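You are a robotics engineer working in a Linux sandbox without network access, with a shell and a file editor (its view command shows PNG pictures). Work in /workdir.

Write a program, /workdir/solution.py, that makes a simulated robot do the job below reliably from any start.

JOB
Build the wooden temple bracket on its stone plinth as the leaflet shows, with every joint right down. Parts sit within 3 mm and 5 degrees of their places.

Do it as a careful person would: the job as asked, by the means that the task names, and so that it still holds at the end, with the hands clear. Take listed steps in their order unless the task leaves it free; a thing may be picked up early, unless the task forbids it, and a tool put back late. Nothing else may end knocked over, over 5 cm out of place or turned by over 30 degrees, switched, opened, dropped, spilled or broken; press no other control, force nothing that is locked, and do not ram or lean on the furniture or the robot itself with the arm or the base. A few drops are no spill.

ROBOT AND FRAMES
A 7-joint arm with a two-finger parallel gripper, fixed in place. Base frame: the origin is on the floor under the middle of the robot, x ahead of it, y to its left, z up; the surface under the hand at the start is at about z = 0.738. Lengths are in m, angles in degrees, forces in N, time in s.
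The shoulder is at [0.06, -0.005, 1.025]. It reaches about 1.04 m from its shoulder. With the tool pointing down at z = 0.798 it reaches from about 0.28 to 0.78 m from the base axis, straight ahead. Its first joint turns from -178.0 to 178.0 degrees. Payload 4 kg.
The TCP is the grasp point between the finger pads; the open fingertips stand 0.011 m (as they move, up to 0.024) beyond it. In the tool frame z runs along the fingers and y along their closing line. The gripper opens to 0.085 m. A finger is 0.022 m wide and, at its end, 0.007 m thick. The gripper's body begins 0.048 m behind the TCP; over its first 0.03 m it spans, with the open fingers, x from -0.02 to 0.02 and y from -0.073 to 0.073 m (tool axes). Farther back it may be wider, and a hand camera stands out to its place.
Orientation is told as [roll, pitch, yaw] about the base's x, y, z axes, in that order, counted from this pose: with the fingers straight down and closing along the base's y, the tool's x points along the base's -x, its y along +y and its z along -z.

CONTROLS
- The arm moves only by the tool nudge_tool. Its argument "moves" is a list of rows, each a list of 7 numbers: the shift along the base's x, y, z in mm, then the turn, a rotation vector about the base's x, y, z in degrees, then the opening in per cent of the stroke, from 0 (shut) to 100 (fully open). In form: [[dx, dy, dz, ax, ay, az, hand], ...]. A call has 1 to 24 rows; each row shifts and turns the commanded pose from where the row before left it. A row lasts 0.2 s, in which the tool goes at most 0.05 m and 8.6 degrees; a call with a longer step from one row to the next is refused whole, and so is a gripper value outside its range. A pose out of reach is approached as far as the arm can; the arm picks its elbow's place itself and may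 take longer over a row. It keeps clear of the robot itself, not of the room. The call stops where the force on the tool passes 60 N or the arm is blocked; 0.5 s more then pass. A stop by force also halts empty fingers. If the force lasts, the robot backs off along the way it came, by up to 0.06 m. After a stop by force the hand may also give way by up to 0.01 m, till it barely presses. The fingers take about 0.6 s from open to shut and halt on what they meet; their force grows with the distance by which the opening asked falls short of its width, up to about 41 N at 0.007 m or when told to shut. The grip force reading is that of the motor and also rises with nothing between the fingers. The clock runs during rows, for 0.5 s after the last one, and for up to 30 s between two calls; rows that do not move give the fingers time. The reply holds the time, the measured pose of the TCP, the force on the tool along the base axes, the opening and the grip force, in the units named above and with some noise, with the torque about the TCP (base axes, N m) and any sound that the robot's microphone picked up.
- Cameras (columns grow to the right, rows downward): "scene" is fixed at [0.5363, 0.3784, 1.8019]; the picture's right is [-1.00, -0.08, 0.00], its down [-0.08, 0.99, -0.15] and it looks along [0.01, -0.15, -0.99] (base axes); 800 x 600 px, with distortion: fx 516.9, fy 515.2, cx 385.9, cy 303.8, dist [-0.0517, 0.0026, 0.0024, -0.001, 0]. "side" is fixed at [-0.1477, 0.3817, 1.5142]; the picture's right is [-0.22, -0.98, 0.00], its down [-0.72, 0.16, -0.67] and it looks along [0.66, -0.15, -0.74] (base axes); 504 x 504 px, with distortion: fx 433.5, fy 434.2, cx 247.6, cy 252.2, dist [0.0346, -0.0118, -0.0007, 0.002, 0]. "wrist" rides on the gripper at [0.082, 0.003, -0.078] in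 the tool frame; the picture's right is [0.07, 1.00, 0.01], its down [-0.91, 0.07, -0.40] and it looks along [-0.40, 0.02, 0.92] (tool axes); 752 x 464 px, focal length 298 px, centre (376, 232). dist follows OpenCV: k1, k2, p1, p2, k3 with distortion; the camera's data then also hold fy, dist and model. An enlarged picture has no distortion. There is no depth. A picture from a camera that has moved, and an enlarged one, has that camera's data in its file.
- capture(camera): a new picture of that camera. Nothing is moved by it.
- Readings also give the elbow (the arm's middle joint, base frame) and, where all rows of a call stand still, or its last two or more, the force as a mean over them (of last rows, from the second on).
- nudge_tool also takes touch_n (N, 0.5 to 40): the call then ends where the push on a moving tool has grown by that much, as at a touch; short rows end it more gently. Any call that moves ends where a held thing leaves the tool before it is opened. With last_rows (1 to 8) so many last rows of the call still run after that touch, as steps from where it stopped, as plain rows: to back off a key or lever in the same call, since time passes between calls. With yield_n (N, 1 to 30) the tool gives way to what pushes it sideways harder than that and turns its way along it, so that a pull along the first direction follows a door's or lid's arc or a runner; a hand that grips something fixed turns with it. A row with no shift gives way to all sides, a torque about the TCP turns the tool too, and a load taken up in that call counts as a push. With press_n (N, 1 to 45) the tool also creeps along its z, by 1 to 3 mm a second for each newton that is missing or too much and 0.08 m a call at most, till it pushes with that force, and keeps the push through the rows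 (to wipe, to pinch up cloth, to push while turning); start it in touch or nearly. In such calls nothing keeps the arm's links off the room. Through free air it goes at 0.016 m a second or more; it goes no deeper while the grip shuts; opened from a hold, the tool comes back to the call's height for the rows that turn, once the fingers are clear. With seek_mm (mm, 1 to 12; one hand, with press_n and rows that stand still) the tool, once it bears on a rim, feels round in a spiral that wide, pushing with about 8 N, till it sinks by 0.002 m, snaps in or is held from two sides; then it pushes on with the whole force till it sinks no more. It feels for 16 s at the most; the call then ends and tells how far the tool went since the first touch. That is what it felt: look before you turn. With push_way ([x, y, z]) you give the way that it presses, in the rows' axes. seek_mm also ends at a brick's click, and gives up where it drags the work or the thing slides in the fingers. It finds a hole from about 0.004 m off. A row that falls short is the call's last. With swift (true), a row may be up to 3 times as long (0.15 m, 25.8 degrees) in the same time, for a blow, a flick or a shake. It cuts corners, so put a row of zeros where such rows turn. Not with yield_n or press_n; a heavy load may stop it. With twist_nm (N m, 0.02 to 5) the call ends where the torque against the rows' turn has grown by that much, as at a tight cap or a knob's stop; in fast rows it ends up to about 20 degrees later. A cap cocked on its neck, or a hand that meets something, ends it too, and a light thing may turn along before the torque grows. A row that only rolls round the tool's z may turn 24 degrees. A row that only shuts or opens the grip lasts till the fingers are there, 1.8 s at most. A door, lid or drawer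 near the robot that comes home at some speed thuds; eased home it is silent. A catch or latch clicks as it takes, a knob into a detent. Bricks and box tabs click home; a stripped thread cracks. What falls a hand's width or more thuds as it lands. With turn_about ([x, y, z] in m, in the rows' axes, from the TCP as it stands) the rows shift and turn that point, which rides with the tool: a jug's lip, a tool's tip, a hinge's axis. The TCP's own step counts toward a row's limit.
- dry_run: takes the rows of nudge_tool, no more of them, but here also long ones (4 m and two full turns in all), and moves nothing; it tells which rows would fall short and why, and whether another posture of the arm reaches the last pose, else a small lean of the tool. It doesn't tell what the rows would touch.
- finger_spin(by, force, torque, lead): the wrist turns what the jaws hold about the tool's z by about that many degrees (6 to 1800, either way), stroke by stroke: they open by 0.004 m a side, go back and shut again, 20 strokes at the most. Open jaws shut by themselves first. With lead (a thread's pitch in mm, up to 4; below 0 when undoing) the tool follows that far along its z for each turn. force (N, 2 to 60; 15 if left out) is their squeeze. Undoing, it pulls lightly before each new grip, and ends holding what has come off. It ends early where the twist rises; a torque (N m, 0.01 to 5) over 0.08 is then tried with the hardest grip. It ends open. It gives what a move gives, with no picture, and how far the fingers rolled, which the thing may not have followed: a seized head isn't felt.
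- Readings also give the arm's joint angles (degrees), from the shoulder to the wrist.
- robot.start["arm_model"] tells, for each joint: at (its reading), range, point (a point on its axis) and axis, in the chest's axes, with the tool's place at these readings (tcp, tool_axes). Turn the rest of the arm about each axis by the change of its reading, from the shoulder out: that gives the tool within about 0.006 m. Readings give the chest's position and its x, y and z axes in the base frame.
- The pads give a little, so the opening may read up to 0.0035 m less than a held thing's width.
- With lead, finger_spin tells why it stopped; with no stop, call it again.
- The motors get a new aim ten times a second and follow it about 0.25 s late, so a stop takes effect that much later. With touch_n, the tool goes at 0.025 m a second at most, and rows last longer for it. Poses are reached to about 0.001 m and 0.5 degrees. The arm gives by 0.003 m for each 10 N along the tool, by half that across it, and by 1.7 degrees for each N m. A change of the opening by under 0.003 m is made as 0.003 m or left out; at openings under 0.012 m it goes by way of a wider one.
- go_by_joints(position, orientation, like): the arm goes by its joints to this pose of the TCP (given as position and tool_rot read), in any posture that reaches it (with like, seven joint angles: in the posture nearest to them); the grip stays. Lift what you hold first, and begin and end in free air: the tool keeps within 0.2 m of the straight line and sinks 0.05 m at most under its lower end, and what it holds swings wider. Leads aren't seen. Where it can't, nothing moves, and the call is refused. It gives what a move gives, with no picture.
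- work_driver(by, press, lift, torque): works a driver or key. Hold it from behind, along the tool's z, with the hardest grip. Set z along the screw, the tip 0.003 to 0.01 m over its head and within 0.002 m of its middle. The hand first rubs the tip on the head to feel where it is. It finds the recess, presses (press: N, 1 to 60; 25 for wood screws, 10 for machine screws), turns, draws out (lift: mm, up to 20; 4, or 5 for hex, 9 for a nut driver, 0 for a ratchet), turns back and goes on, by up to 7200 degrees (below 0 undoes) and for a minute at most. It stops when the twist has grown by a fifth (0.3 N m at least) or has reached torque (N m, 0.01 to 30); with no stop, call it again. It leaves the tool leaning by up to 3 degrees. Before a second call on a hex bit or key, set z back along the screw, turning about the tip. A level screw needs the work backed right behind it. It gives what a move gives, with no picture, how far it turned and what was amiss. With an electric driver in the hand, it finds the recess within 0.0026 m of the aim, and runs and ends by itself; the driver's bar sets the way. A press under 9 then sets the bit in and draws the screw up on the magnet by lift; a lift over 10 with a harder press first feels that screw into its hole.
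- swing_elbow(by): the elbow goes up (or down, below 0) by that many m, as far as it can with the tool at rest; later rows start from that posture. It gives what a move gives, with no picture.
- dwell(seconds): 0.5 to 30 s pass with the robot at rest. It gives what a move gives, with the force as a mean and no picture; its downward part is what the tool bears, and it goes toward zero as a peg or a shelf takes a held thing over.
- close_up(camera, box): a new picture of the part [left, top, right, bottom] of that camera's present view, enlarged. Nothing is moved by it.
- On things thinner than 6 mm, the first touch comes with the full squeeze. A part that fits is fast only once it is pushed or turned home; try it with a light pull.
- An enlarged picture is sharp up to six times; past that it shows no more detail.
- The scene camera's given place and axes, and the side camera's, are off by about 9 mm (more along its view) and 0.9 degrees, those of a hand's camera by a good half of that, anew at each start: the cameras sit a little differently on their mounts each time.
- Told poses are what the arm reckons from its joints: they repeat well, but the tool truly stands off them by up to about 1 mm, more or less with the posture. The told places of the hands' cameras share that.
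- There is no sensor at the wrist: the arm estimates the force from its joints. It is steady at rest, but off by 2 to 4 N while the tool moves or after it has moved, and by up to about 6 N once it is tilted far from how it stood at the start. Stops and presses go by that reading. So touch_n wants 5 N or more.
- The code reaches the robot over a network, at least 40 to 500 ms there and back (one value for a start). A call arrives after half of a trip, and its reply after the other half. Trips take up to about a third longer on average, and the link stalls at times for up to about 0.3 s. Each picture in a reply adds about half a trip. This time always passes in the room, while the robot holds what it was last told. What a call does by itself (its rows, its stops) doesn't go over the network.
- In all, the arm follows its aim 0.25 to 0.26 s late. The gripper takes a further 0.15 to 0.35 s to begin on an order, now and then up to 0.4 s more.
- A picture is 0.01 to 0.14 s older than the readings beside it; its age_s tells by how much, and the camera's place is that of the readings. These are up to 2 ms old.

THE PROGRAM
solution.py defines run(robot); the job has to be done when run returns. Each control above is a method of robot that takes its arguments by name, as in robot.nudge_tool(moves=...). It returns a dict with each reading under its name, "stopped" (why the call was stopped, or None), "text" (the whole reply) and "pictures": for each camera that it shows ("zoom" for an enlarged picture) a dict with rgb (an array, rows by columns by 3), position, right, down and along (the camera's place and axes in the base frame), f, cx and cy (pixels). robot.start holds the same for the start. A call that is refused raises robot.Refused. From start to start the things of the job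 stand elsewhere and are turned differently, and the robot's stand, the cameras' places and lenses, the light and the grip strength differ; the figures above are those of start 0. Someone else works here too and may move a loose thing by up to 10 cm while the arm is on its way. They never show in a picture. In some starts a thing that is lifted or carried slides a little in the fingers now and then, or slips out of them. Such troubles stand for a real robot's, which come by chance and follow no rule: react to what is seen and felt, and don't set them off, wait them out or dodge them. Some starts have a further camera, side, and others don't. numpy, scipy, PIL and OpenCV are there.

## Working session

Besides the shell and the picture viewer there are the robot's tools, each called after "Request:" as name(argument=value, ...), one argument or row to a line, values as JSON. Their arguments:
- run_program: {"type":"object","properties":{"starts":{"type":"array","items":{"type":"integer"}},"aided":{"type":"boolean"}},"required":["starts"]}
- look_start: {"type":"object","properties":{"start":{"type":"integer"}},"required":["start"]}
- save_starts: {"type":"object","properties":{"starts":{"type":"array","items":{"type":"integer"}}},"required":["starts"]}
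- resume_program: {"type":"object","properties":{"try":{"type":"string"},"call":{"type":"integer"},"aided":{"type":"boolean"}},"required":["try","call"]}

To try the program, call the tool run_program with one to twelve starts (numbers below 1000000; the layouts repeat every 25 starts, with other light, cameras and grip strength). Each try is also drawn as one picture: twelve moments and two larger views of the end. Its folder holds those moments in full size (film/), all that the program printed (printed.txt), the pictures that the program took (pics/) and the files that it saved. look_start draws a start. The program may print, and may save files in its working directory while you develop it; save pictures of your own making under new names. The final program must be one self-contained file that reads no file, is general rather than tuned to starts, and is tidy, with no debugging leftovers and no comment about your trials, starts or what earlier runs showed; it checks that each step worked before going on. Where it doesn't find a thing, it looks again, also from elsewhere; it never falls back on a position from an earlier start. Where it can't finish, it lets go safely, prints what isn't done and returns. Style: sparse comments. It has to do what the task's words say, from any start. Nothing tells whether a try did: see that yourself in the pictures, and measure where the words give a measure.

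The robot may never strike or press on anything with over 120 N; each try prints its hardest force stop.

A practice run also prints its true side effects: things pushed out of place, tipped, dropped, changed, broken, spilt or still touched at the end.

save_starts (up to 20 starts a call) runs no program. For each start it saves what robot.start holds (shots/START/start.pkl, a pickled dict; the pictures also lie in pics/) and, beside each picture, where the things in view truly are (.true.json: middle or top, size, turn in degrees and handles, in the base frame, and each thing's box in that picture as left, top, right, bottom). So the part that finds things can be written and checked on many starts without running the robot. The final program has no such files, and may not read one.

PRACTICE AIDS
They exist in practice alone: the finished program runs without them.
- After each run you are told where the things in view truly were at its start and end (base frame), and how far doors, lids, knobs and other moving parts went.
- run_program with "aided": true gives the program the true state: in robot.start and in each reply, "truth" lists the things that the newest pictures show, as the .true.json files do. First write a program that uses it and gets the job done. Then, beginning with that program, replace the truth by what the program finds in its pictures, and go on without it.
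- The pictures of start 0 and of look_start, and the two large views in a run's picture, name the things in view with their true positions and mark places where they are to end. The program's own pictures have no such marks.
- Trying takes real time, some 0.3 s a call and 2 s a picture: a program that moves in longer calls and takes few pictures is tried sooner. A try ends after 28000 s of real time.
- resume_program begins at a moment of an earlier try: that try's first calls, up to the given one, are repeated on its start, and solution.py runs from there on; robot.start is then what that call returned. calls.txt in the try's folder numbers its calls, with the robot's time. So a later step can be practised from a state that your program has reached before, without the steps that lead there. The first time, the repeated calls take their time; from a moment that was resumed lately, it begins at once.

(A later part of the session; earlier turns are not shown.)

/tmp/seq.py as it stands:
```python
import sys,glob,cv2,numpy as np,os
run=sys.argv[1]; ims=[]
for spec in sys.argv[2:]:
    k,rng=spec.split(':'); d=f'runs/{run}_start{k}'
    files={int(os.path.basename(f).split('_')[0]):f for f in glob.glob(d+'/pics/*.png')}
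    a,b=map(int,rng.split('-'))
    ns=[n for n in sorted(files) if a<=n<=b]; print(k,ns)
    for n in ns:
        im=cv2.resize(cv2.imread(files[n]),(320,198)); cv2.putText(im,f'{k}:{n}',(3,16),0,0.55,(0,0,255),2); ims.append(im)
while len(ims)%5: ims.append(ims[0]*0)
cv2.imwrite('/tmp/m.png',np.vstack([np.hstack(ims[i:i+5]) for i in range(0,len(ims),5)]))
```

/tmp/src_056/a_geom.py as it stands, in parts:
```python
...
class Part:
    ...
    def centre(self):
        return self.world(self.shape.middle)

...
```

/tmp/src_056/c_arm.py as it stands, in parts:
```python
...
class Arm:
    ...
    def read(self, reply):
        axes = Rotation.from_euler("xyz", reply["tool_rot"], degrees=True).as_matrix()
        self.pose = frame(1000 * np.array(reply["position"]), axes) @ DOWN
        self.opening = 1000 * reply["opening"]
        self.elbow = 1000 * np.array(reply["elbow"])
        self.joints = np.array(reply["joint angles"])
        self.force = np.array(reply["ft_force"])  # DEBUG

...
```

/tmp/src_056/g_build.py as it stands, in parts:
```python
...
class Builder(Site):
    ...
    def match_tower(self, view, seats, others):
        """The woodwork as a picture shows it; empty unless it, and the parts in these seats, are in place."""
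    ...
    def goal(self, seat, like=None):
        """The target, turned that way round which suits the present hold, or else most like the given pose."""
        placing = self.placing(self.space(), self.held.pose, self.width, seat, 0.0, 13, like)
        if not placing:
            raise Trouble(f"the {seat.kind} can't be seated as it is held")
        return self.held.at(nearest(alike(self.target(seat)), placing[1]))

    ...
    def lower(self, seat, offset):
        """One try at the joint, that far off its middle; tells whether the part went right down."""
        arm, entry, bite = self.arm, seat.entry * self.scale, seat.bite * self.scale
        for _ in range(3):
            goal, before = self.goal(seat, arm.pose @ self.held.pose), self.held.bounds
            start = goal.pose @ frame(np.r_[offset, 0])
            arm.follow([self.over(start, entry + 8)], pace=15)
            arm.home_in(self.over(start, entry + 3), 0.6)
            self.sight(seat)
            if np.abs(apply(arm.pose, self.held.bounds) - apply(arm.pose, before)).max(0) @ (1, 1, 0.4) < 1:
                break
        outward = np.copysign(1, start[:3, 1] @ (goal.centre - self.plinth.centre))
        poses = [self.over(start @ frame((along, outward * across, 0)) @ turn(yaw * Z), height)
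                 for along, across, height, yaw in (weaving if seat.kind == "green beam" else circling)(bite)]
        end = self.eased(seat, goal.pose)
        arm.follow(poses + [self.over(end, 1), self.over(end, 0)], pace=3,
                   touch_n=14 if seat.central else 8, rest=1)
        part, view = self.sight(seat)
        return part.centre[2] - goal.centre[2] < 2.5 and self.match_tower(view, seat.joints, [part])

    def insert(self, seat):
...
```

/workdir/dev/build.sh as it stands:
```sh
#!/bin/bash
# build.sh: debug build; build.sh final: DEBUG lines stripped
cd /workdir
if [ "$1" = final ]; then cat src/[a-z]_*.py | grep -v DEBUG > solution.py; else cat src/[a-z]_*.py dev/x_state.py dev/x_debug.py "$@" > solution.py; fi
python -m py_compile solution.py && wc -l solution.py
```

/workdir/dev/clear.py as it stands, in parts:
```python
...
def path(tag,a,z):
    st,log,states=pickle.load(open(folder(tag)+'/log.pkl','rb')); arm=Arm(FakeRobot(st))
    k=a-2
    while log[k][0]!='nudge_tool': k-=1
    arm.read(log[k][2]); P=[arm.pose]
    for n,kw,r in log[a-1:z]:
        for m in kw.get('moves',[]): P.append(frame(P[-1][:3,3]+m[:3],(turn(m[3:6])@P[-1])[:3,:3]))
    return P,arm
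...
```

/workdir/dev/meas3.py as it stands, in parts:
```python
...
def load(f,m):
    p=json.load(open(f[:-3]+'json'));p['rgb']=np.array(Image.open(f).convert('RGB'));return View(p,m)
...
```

```bash
cd /workdir && python - <<'E'
import pickle
for k in (137,112):
    s,log,_=pickle.load(open(f'runs/057_start{k}/log.pkl','rb'))
    for n,(name,kw,r) in enumerate(log,1):
        if 247<n<272 and isinstance(r,dict):
            t=[x for x in r['truth'] if 'long green' in str(x)][0]
            if n==248: print(t)
            v=[b for a,b in t.items() if a not in('name','thing','size','box')][:2]
            print(k,n,name,r.get('position'),v)
E
```

```text
{'name': 'long green arm', 'centre': [0.411, 0.494, 0.759], 'size': [0.204, 0.019, 0.032], 'yaw': 45.0, 'tilt': 0, 'foot_top_z': [0.744, 0.775]}
137 248 nudge_tool [0.3945, 0.4775, 0.7815] [[0.411, 0.494, 0.759], 45.0]
137 249 nudge_tool [0.3945, 0.4773, 0.7813] [[0.411, 0.494, 0.759], 45.0]
137 250 nudge_tool [0.3942, 0.4776, 0.7962] [[0.411, 0.495, 0.774], 45.0]
137 251 nudge_tool [0.5709, 0.3869, 0.9736] [[0.562, 0.365, 0.952], -111.0]
137 252 nudge_tool [0.5785, 0.3826, 0.9689] [[0.567, 0.362, 0.947], -118.0]
137 253 close_up None [[0.567, 0.362, 0.947], -118.0]
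137 254 nudge_tool [0.5807, 0.3829, 0.9604] [[0.569, 0.362, 0.939], -118.0]
137 255 nudge_tool [0.5806, 0.3833, 0.956] [[0.569, 0.362, 0.934], -118.0]
137 256 nudge_tool [0.5798, 0.3826, 0.9562] [[0.568, 0.362, 0.934], -119.0]
137 257 close_up None [[0.569, 0.361, 0.934], -119.0]
137 258 nudge_tool [0.58, 0.383, 0.9285] [[0.569, 0.362, 0.907], -119.0]
137 259 nudge_tool [0.5799, 0.383, 0.9284] [[0.568, 0.362, 0.907], -119.0]
137 260 close_up None [[0.568, 0.362, 0.907], -119.0]
137 261 nudge_tool [0.5799, 0.3831, 0.9273] [[0.568, 0.362, 0.907], -119.0]
137 262 nudge_tool [0.5804, 0.3831, 0.9597] [[0.568, 0.362, 0.907], -119.0]
137 263 close_up None [[0.568, 0.362, 0.907], -119.0]
137 264 nudge_tool [0.5803, 0.3832, 0.9594] [[0.568, 0.362, 0.907], -119.0]
137 265 nudge_tool [0.5231, 0.3878, 1.0495] [[0.568, 0.362, 0.907], -119.0]
137 266 close_up None [[0.568, 0.362, 0.907], -119.0]
137 267 nudge_tool [0.5343, 0.3431, 1.05] [[0.568, 0.362, 0.907], -119.0]
137 268 nudge_tool [0.5416, 0.3168, 1.049] [[0.568, 0.362, 0.907], -119.0]
137 269 close_up None [[0.568, 0.362, 0.907], -119.0]
137 270 nudge_tool [0.6274, 0.3215, 1.0284] [[0.568, 0.362, 0.907], -119.0]
137 271 close_up None [[0.568, 0.362, 0.907], -119.0]
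{'name': 'long green arm', 'centre': [0.411, 0.494, 0.759], 'size': [0.204, 0.019, 0.032], 'yaw': 45.0, 'tilt': 0, 'foot_top_z': [0.744, 0.775]}
112 248 nudge_tool [0.3943, 0.4783, 0.7818] [[0.411, 0.494, 0.759], 45.0]
112 249 nudge_tool [0.3942, 0.4781, 0.7831] [[0.411, 0.495, 0.76], 44.0]
112 250 nudge_tool [0.394, 0.4777, 0.7965] [[0.411, 0.494, 0.773], 44.0]
112 251 nudge_tool [0.5703, 0.3882, 0.975] [[0.562, 0.366, 0.952], -111.0]
112 252 nudge_tool [0.5787, 0.384, 0.9702] [[0.567, 0.363, 0.947], -119.0]
112 253 close_up None [[0.567, 0.363, 0.947], -119.0]
112 254 nudge_tool [0.5806, 0.3835, 0.9648] [[0.569, 0.363, 0.941], -119.0]
112 255 nudge_tool [0.58, 0.3829, 0.9604] [[0.568, 0.362, 0.937], -119.0]
112 256 nudge_tool [0.5809, 0.3836, 0.9593] [[0.569, 0.363, 0.936], -118.0]
112 257 nudge_tool [0.5808, 0.3836, 0.9601] [[0.569, 0.363, 0.937], -118.0]
112 258 close_up None [[0.569, 0.363, 0.937], -118.0]
112 259 nudge_tool [0.5803, 0.3835, 0.9319] [[0.569, 0.363, 0.909], -118.0]
112 260 nudge_tool [0.5802, 0.3834, 0.9317] [[0.569, 0.363, 0.908], -118.0]
112 261 close_up None [[0.569, 0.363, 0.908], -118.0]
112 262 nudge_tool [0.5803, 0.3835, 0.9318] [[0.569, 0.363, 0.907], -118.0]
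112 263 nudge_tool [0.5804, 0.383, 0.9647] [[0.569, 0.363, 0.907], -118.0]
112 264 close_up None [[0.569, 0.363, 0.907], -118.0]
112 265 nudge_tool [0.5803, 0.3829, 0.9643] [[0.569, 0.363, 0.907], -118.0]
112 266 nudge_tool [0.6165, 0.1532, 0.8143] [[0.569, 0.363, 0.907], -118.0]
112 267 close_up None [[0.569, 0.363, 0.907], -118.0]
112 268 nudge_tool [0.6164, 0.1536, 0.7978] [[0.569, 0.363, 0.907], -118.0]
112 269 nudge_tool [0.6166, 0.1531, 0.7748] [[0.569, 0.363, 0.907], -118.0]
112 270 nudge_tool [0.6168, 0.153, 0.7749] [[0.569, 0.363, 0.907], -118.0]
112 271 nudge_tool [0.6156, 0.154, 0.7886] [[0.569, 0.363, 0.907], -118.0]
```

```bash
cd /workdir && cat > dev/e.py <<'E'
import re
p='/workdir/src/g_build.py'; s=open(p).read()
old="""        return part.centre[2] - goal.centre[2] < 2.5 and self.match_tower(view, seat.joints, [part])
"""
new="""        leeway = 4 if "arm" in seat.kind else 2.5
        return part.centre[2] - goal.centre[2] < leeway and self.match_tower(view, seat.joints, [part])
"""
assert s.count(old)==1; open(p,'w').write(s.replace(old,new))
E
python dev/e.py; python /tmp/seq.py 056 135:421-565 131:425-475
```

```text
135 [421, 426, 429, 431, 433, 435, 439, 441, 447, 450, 452, 455, 459, 469, 472, 474, 476, 480, 482, 484, 490, 494, 497, 501, 504, 506, 509, 512, 522, 525, 528, 530, 533, 535, 538, 545, 548, 551, 554, 557, 559, 563, 565]
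131 [425, 433, 436, 439, 442, 445, 447, 451, 453, 459, 466, 469, 472, 474]
```

View /tmp/m.png

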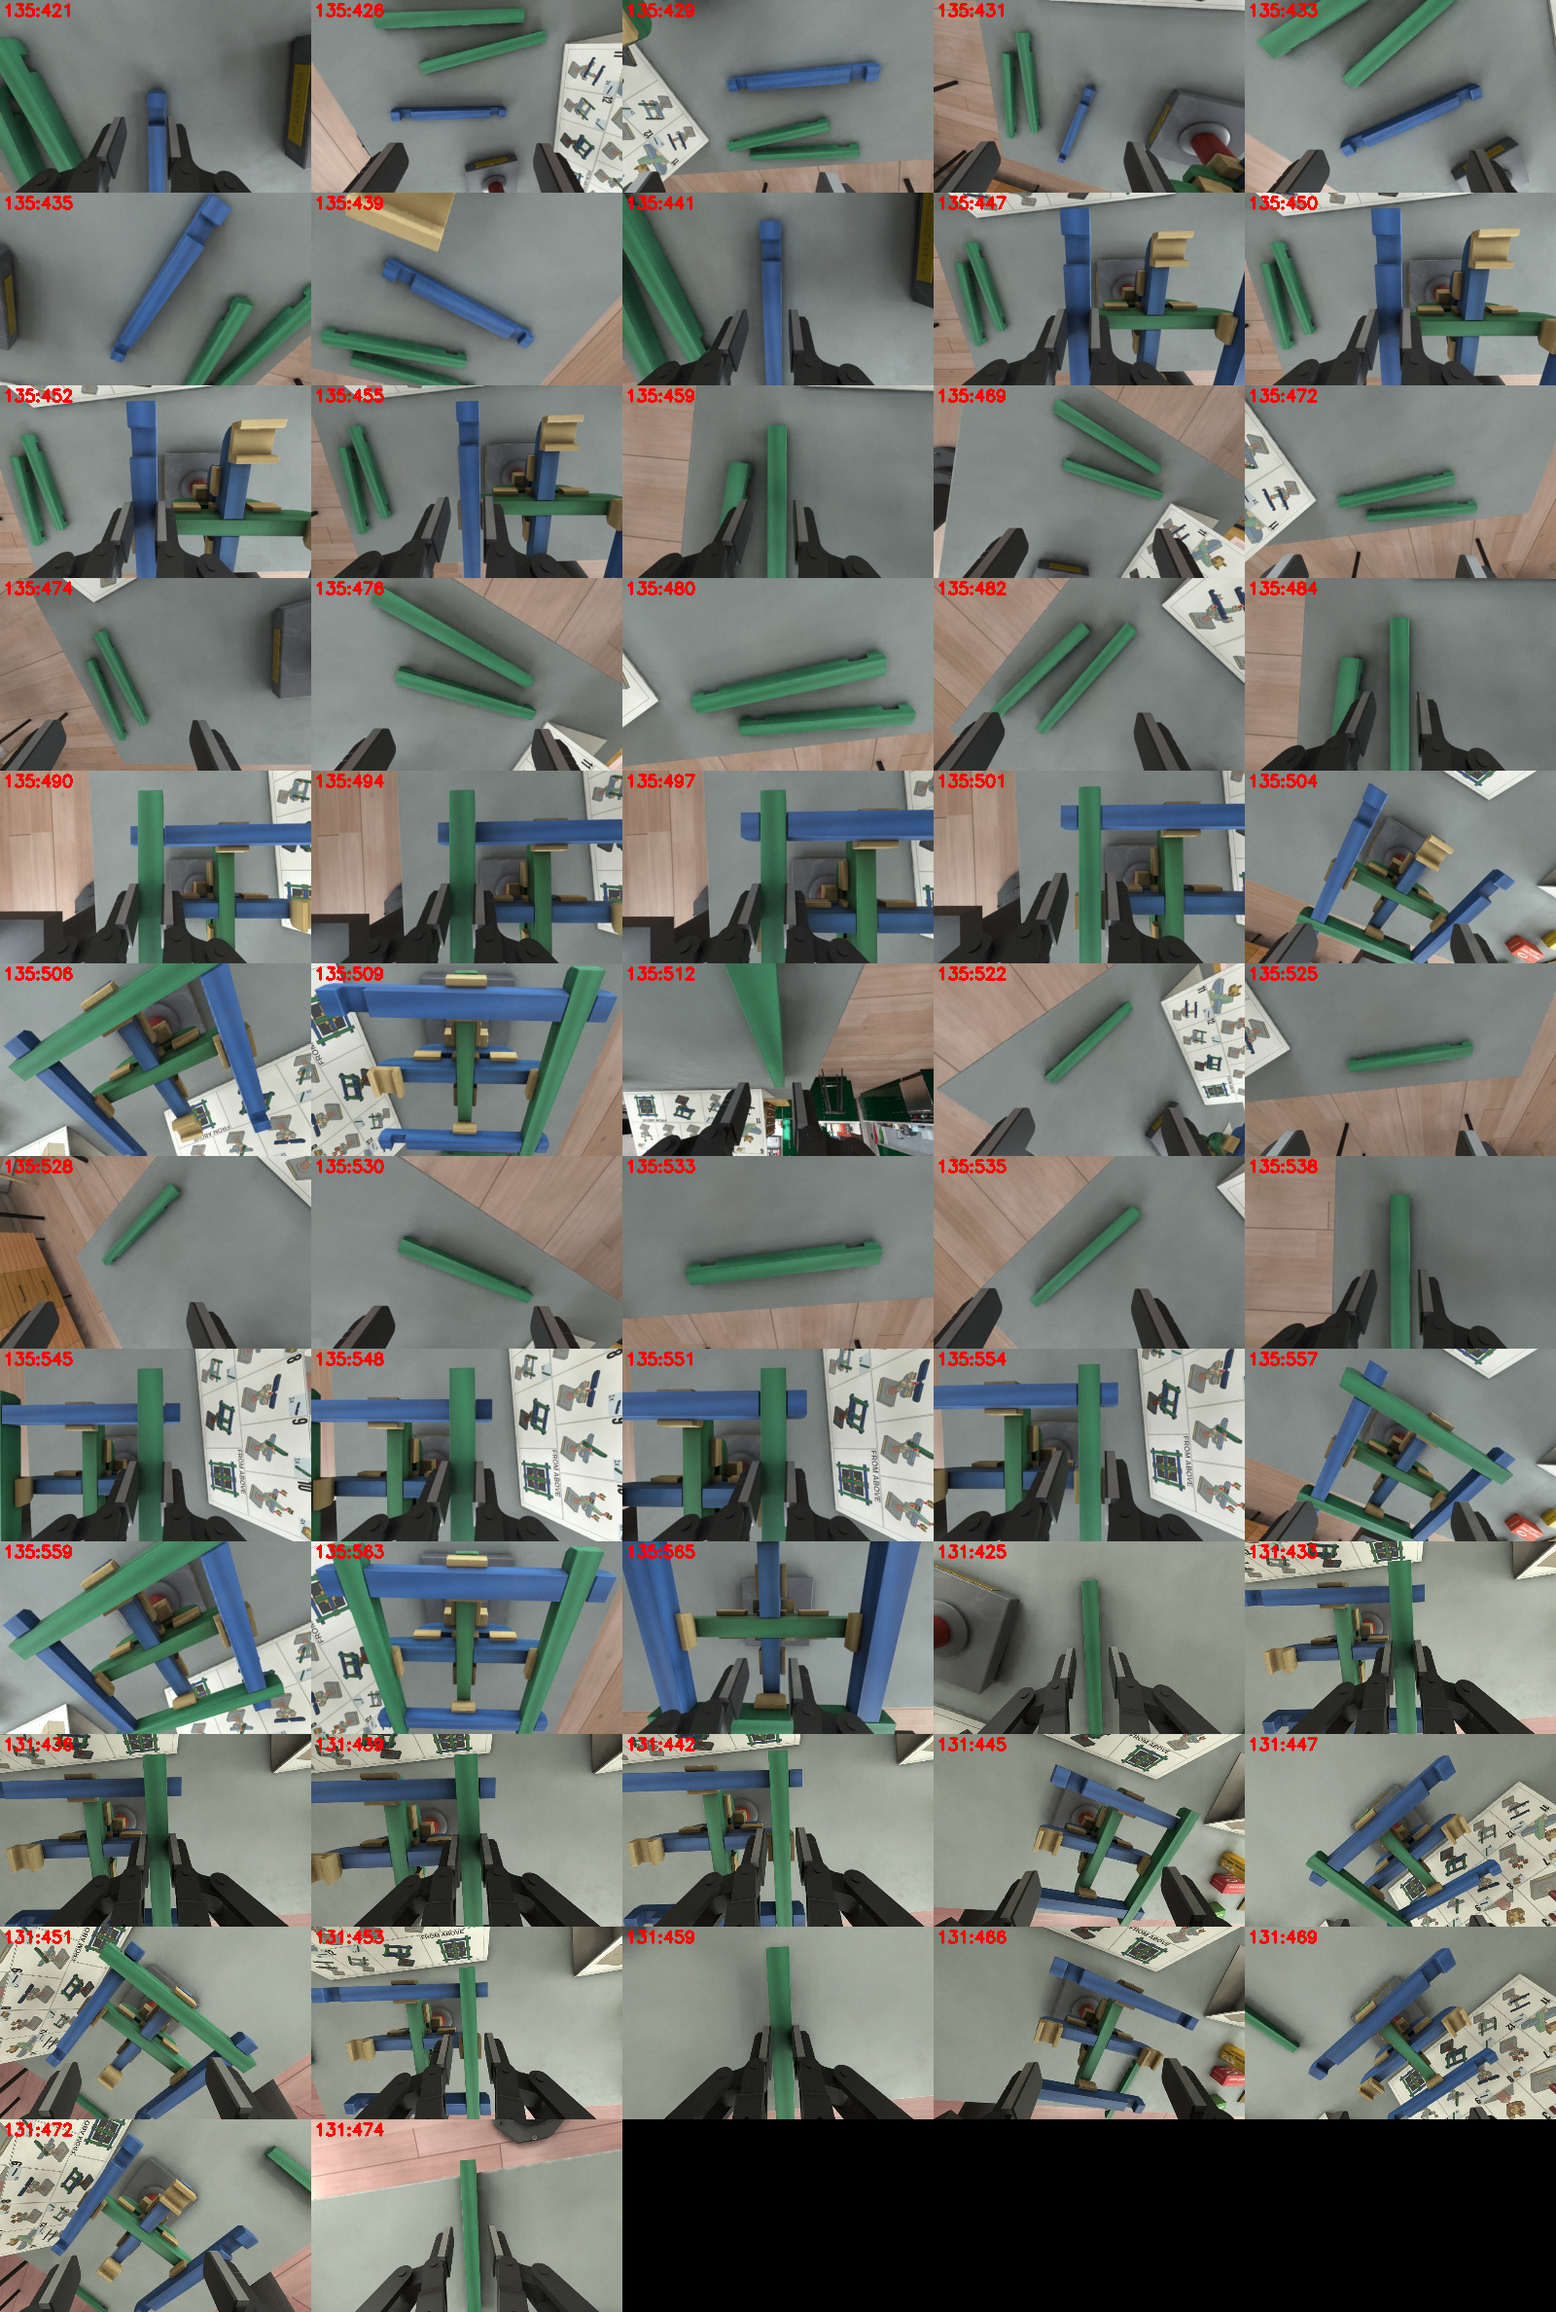

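```bash
cd /workdir && cat > /tmp/around.py <<'E'
import sys,glob,os,json,numpy as np
run=sys.argv[1]
for spec in sys.argv[2:]:
    k,n=spec.split(':'); d=f'runs/{run}_start{k}'
    fs=sorted(glob.glob(d+'/pics/*.json')); ns=[int(os.path.basename(f).split('_')[0]) for f in fs]
    fs=[f for f,m in zip(fs,ns) if m>0]; ns=[m for m in ns if m>0]
    calls=[l.split() for l in open(d+'/calls.txt') if l[0].isdigit()]
    pic=[i for i,c in enumerate(calls) if c[3] in('close_up','capture')]
    j=ns.index(int(n))-(len(ns)-len(pic))
    seg=calls[pic[j]:pic[j+1]+1]; p=json.load(open(fs[ns.index(int(n))]))
    print(spec,'call',seg[0][0],'nudges',len(seg)-2,np.round(np.diff([float(c[1]) for c in seg]),1),[' '.join(c[4:]) for c in seg if c[4:]],np.round(p['position'],3),np.round(p['along'],2))
E
python /tmp/around.py 056 135:421 135:459 135:512 135:538 129:332 129:432 133:328 133:453 128:457 128:487 130:341 131:345 136:347 137:76
```

```text
135:421 call 380 nudges 3 [0.9 1.6 3.8 0.2] [] [0.612 0.493 0.897] [-0.26  0.08 -0.96]
135:459 call 415 nudges 9 [1.4 1.1 1.8 1.5 1.  1.7 1.5 1.5 4.3 0.1] [] [0.597 0.627 0.91 ] [-0.01  0.03 -1.  ]
135:512 call 466 nudges 8 [1.4 1.8 1.7 1.2 2.3 1.5 1.5 4.4 0.2] [] [0.343 0.688 0.81 ] [ 0.93 -0.07 -0.37]
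135:538 call 490 nudges 6 [1.3 1.9 1.6 1.3 5.7 0.9 0.1] [] [0.552 0.652 0.91 ] [-0.01  0.04 -1.  ]
129:332 call 289 nudges 3 [1.6 1.6 3.3 0.6] [] [0.721 0.031 0.903] [-0.26  0.06 -0.96]
129:432 call 383 nudges 6 [2.1 1.5 2.3 1.9 1.4 6.1 0.6] [] [0.251 0.588 0.884] [ 0.42  0.29 -0.86]
133:328 call 291 nudges 5 [1.3 1.8 1.9 1.  5.1 0.1] [] [ 0.524 -0.109  0.902] [ 0.05 -0.25 -0.97]
133:453 call 410 nudges 7 [1.6 1.8 1.4 1.2 6.3 5.5 1.  0.1] [] [0.586 0.533 0.815] [ 0.91 -0.19 -0.38]
128:457 call 411 nudges 8 [1.5 2.  1.5 1.1 2.9 1.6 1.7 4.7 0.3] [] [0.28  0.477 0.915] [ 0.11  0.07 -0.99]
128:487 call 440 nudges 6 [1.3 2.5 1.9 1.9 1.7 2.7 0.2] [] [0.416 0.596 0.862] [ 0.12 -0.66 -0.74]
130:341 call 302 nudges 6 [1.5 2.2 1.5 1.3 6.1 2.5 0.1] [] [0.644 0.022 0.913] [ 0.17  0.1  -0.98]
131:345 call 308 nudges 7 [1.5 1.  1.8 1.4 1.2 5.8 0.8 0.2] [] [ 0.822 -0.093  0.91 ] [-0.1   0.14 -0.99]
136:347 call 309 nudges 5 [1.5 1.8 1.6 1.  5.8 0.1] [] [0.262 0.239 0.904] [ 0.14  0.07 -0.99]
137:76 call 64 nudges 3 [1.1 1.2 2.8 0.2] [] [0.649 0.522 0.943] [ 0.01 -0.17 -0.98]
```

```bash
cd /workdir && grep -n "^def grasps" -B32 -A48 solution.py; python /tmp/seq.py 056 128:457-512 129:432-466 133:453-478
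```

```text
1286-GRIP_DEPTHS = {"column": (24,), "large cross block": (22,), "small cross block": (16,), "grooved block": (15, 11),
1287-               "short blue arm": (10,), "short green arm": (10,), "long blue arm": (13, 9),
1288-               "long green arm": (13, 9), "blue beam": (10, 7), "green beam": (13, 10, 7)}
1289-
1290-
1291-class Grasp:
1292-    def __init__(self, part, tool, width, depth, cost):
1293-        self.part, self.hold = part, inverse(tool) @ part.pose
1294-        self.width, self.depth, self.cost = width, depth, cost
1295-        self.gap, self.way, self.clear, self.draw = None, Z, depth + HOVER, []
1296-
1297-    @property
1298-    def tool(self):
1299-        return self.part.pose @ inverse(self.hold)
1300-
1301-    def backed(self, distance):
1302-        return frame(distance * self.way) @ self.tool
1303-
1304-    def attitudes(self):
1305-        """Attitudes in which the part can be set down from this grasp, the most upright first."""
1306-        now, is_bar = frame(axes=self.part.pose[:3, :3]), self.part.shape.is_bar
1307-        closing, along = self.hold[1:3, :3]
1308-        level = unit(np.cross(closing, Z))
1309-        ups = [Z, -Z, level, -level] if abs(closing[2]) < 0.5 else [X, -X, Y, -Y]
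1310-        found = [turn_between(apply(now, up), Z) @ now for up in ups
1311-                 if up @ along < -0.38 and not (is_bar and abs(up[0]) > 0.5)]
1312-        # A bar that is only nipped can be tipped half over on its edge, and pushed the rest of the way.
1313-        if is_bar and self.depth == NIP and abs(along[0]) < 0.1:
1314-            found += [a for a in (found[0] @ turn(40 * X), found[0] @ turn(-40 * X)) if tilt_of(a) < tilt_of(found[0])]
1315-        return sorted(found, key=tilt_of)
1316-
1317-
1318:def grasps(part, by_ends=False):
1319-    """Ways to take a part by two of its sides, each with a cost for how far it is from the handiest."""
1320-    axes = part.pose[:3, :3].T
1321-    closings = [sign * axis for axis in axes for sign in (1, -1)]
1322-    if part.kind == "column":
1323-        level = unit(np.cross(axes[2], Z) + 1e-3 * axes[0])
1324-        closings = [apply(turn(a * axes[2]), level) for a in range(0, 360, 30 if abs(axes[2, 2]) > 0.9 else 180)]
1325-    for closing in closings:
1326-        if abs(closing[2]) > 0.6:
1327-            continue
1328-        down = unit(closing * closing[2] - Z)
1329-        square = frame(part.world(part.shape.body.middle), np.c_[np.cross(closing, down), closing, down])
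1330-        length, width, height = np.ptp(apply(inverse(square), part.world(part.shape.body.corners)), axis=0)
1331-        if width > 62:
1332-            continue
1333-        # Off the middle, the fingers miss an arm's notch and the camera sees a beam's end.
1334-        offsets = {0: 0.0, -7: 3.0, 7: 3.0} if "block" in part.kind else {0: 0.0}
1335-        if "arm" in part.kind:
1336-            offsets = {-27: 0.0, 27: 0.4} | ({-42: 0.7, 42: 0.9, -60: 2.0, 60: 2.0} if length > 150 else {})
1337-        elif "beam" in part.kind:
1338-            offsets = {30: 0.0, 42: 0.4, 0: 0.8, -30: 0.6, -44: 0.8, 55: 1.2, -56: 1.4}
1339-        if by_ends and part.shape.is_bar:
1340-            offsets |= {side * (part.shape.high[0] - 12): 6.0 for side in (1, -1)}
1341-        depths = [depth * part.scale for depth in GRIP_DEPTHS[part.kind]]
1342-        if tilt_of(part.pose) > 45:
1343-            depths = [12, NIP] if part.shape.is_bar else [height / 2 + 14, height / 2 + 9, height / 2 + 4]
1344-        for (offset, cost), pitch, (shallow, depth) in itertools.product(
1345-                offsets.items(), (15, 0, 30, -15, 45, -30, -38, 53, 60, 66), enumerate(depths)):
1346-            depth = min(depth, height - 3.5)
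1347-            sine, cosine = np.sin(np.radians(abs(pitch))), np.cos(np.radians(pitch))
1348-            pad = (offset * part.scale, 0, depth - height / 2 - 11 * sine - 6 * cosine)
1349-            tool = square @ frame(pad) @ turn(pitch * Y) @ frame((6 - fingertip(width)) * Z)
1350-            yield Grasp(part, tool, width, depth, cost + ((pitch - 8) / 25) ** 2 + shallow * (1 + 2 * sine))
1351-
1352-
1353-def cheapest(candidates, judge):
1354-    """The candidate with the least whole cost; judge gives its further cost and a result, or None."""
1355-    best = np.inf, None, None
1356-    for candidate in sorted(candidates, key=lambda c: c.cost):
1357-        if candidate.cost >= best[0] - 0.25:
1358-            break
1359-        verdict = judge(candidate)
1360-        if verdict and candidate.cost + verdict[0] < best[0]:
1361-            best = candidate.cost + verdict[0], candidate, verdict[1]
1362-    return best
1363-
1364-
1365-class Seat:
1366-    """A part's place over the plinth, whose plaque faces -y. It sinks in by entry, and its joints guide it for bite."""
128 [457, 466, 468, 471, 474, 476, 479, 481, 487, 495, 497, 500, 502, 504, 507, 510]
129 [432, 439, 445, 448, 451, 454, 457, 459, 463, 466]
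133 [453, 462, 465, 468, 471, 475, 477]
```

View /tmp/m.png

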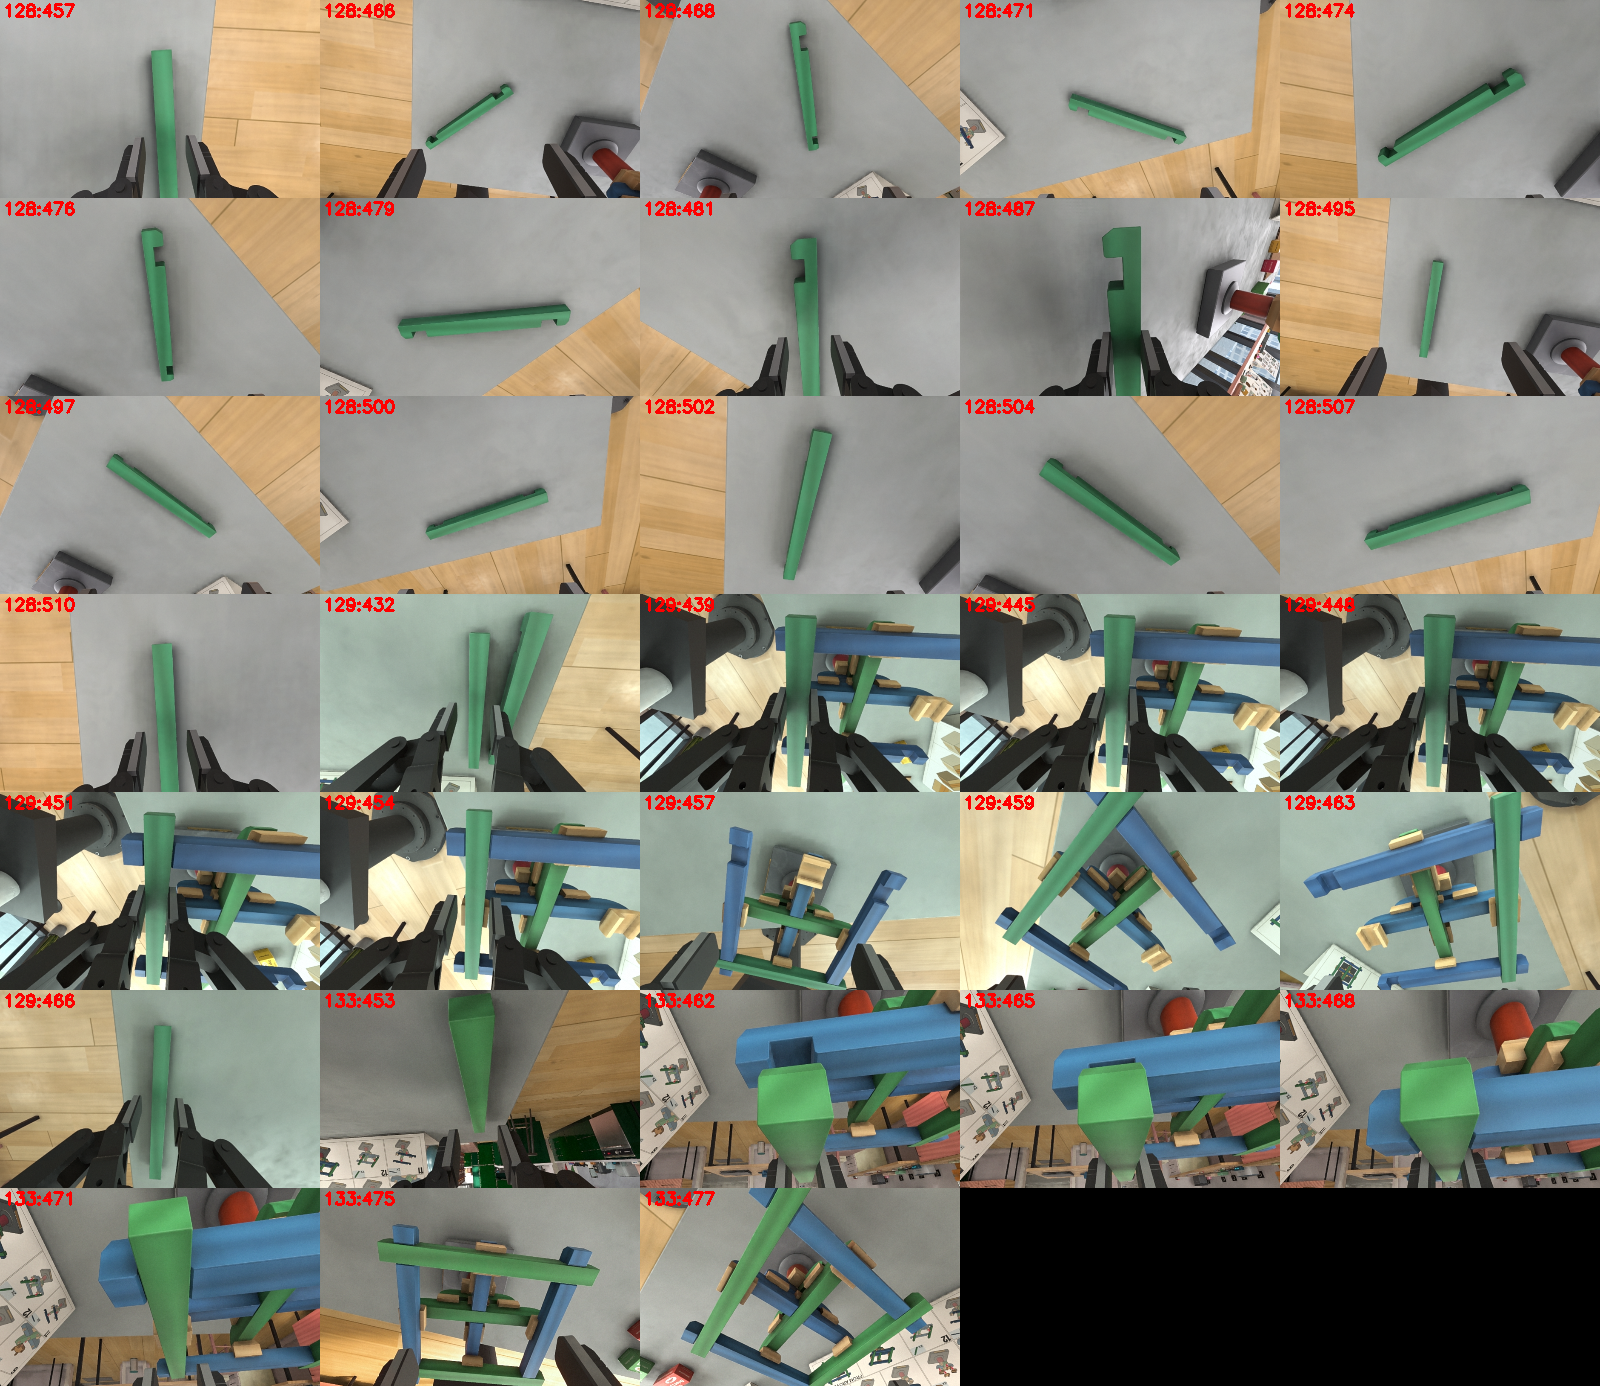

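```bash
cd /workdir && dev/build.sh final && python /tmp/unused.py; diff solution.py /tmp/final_056.py; rm -rf /tmp/src_058 && cp -r src /tmp/src_058 && cp solution.py /tmp/final_058.py
```

```text
2446 solution.py
unused def run
attr never read set()
columns 499 {'trace'}
columns 542 {'trace', 'world'}
2196,2197c2196
<         leeway = 4 if "arm" in seat.kind else 2.5
<         return part.centre[2] - goal.centre[2] < leeway and self.match_tower(view, seat.joints, [part])
---
>         return part.centre[2] - goal.centre[2] < 2.5 and self.match_tower(view, seat.joints, [part])
```

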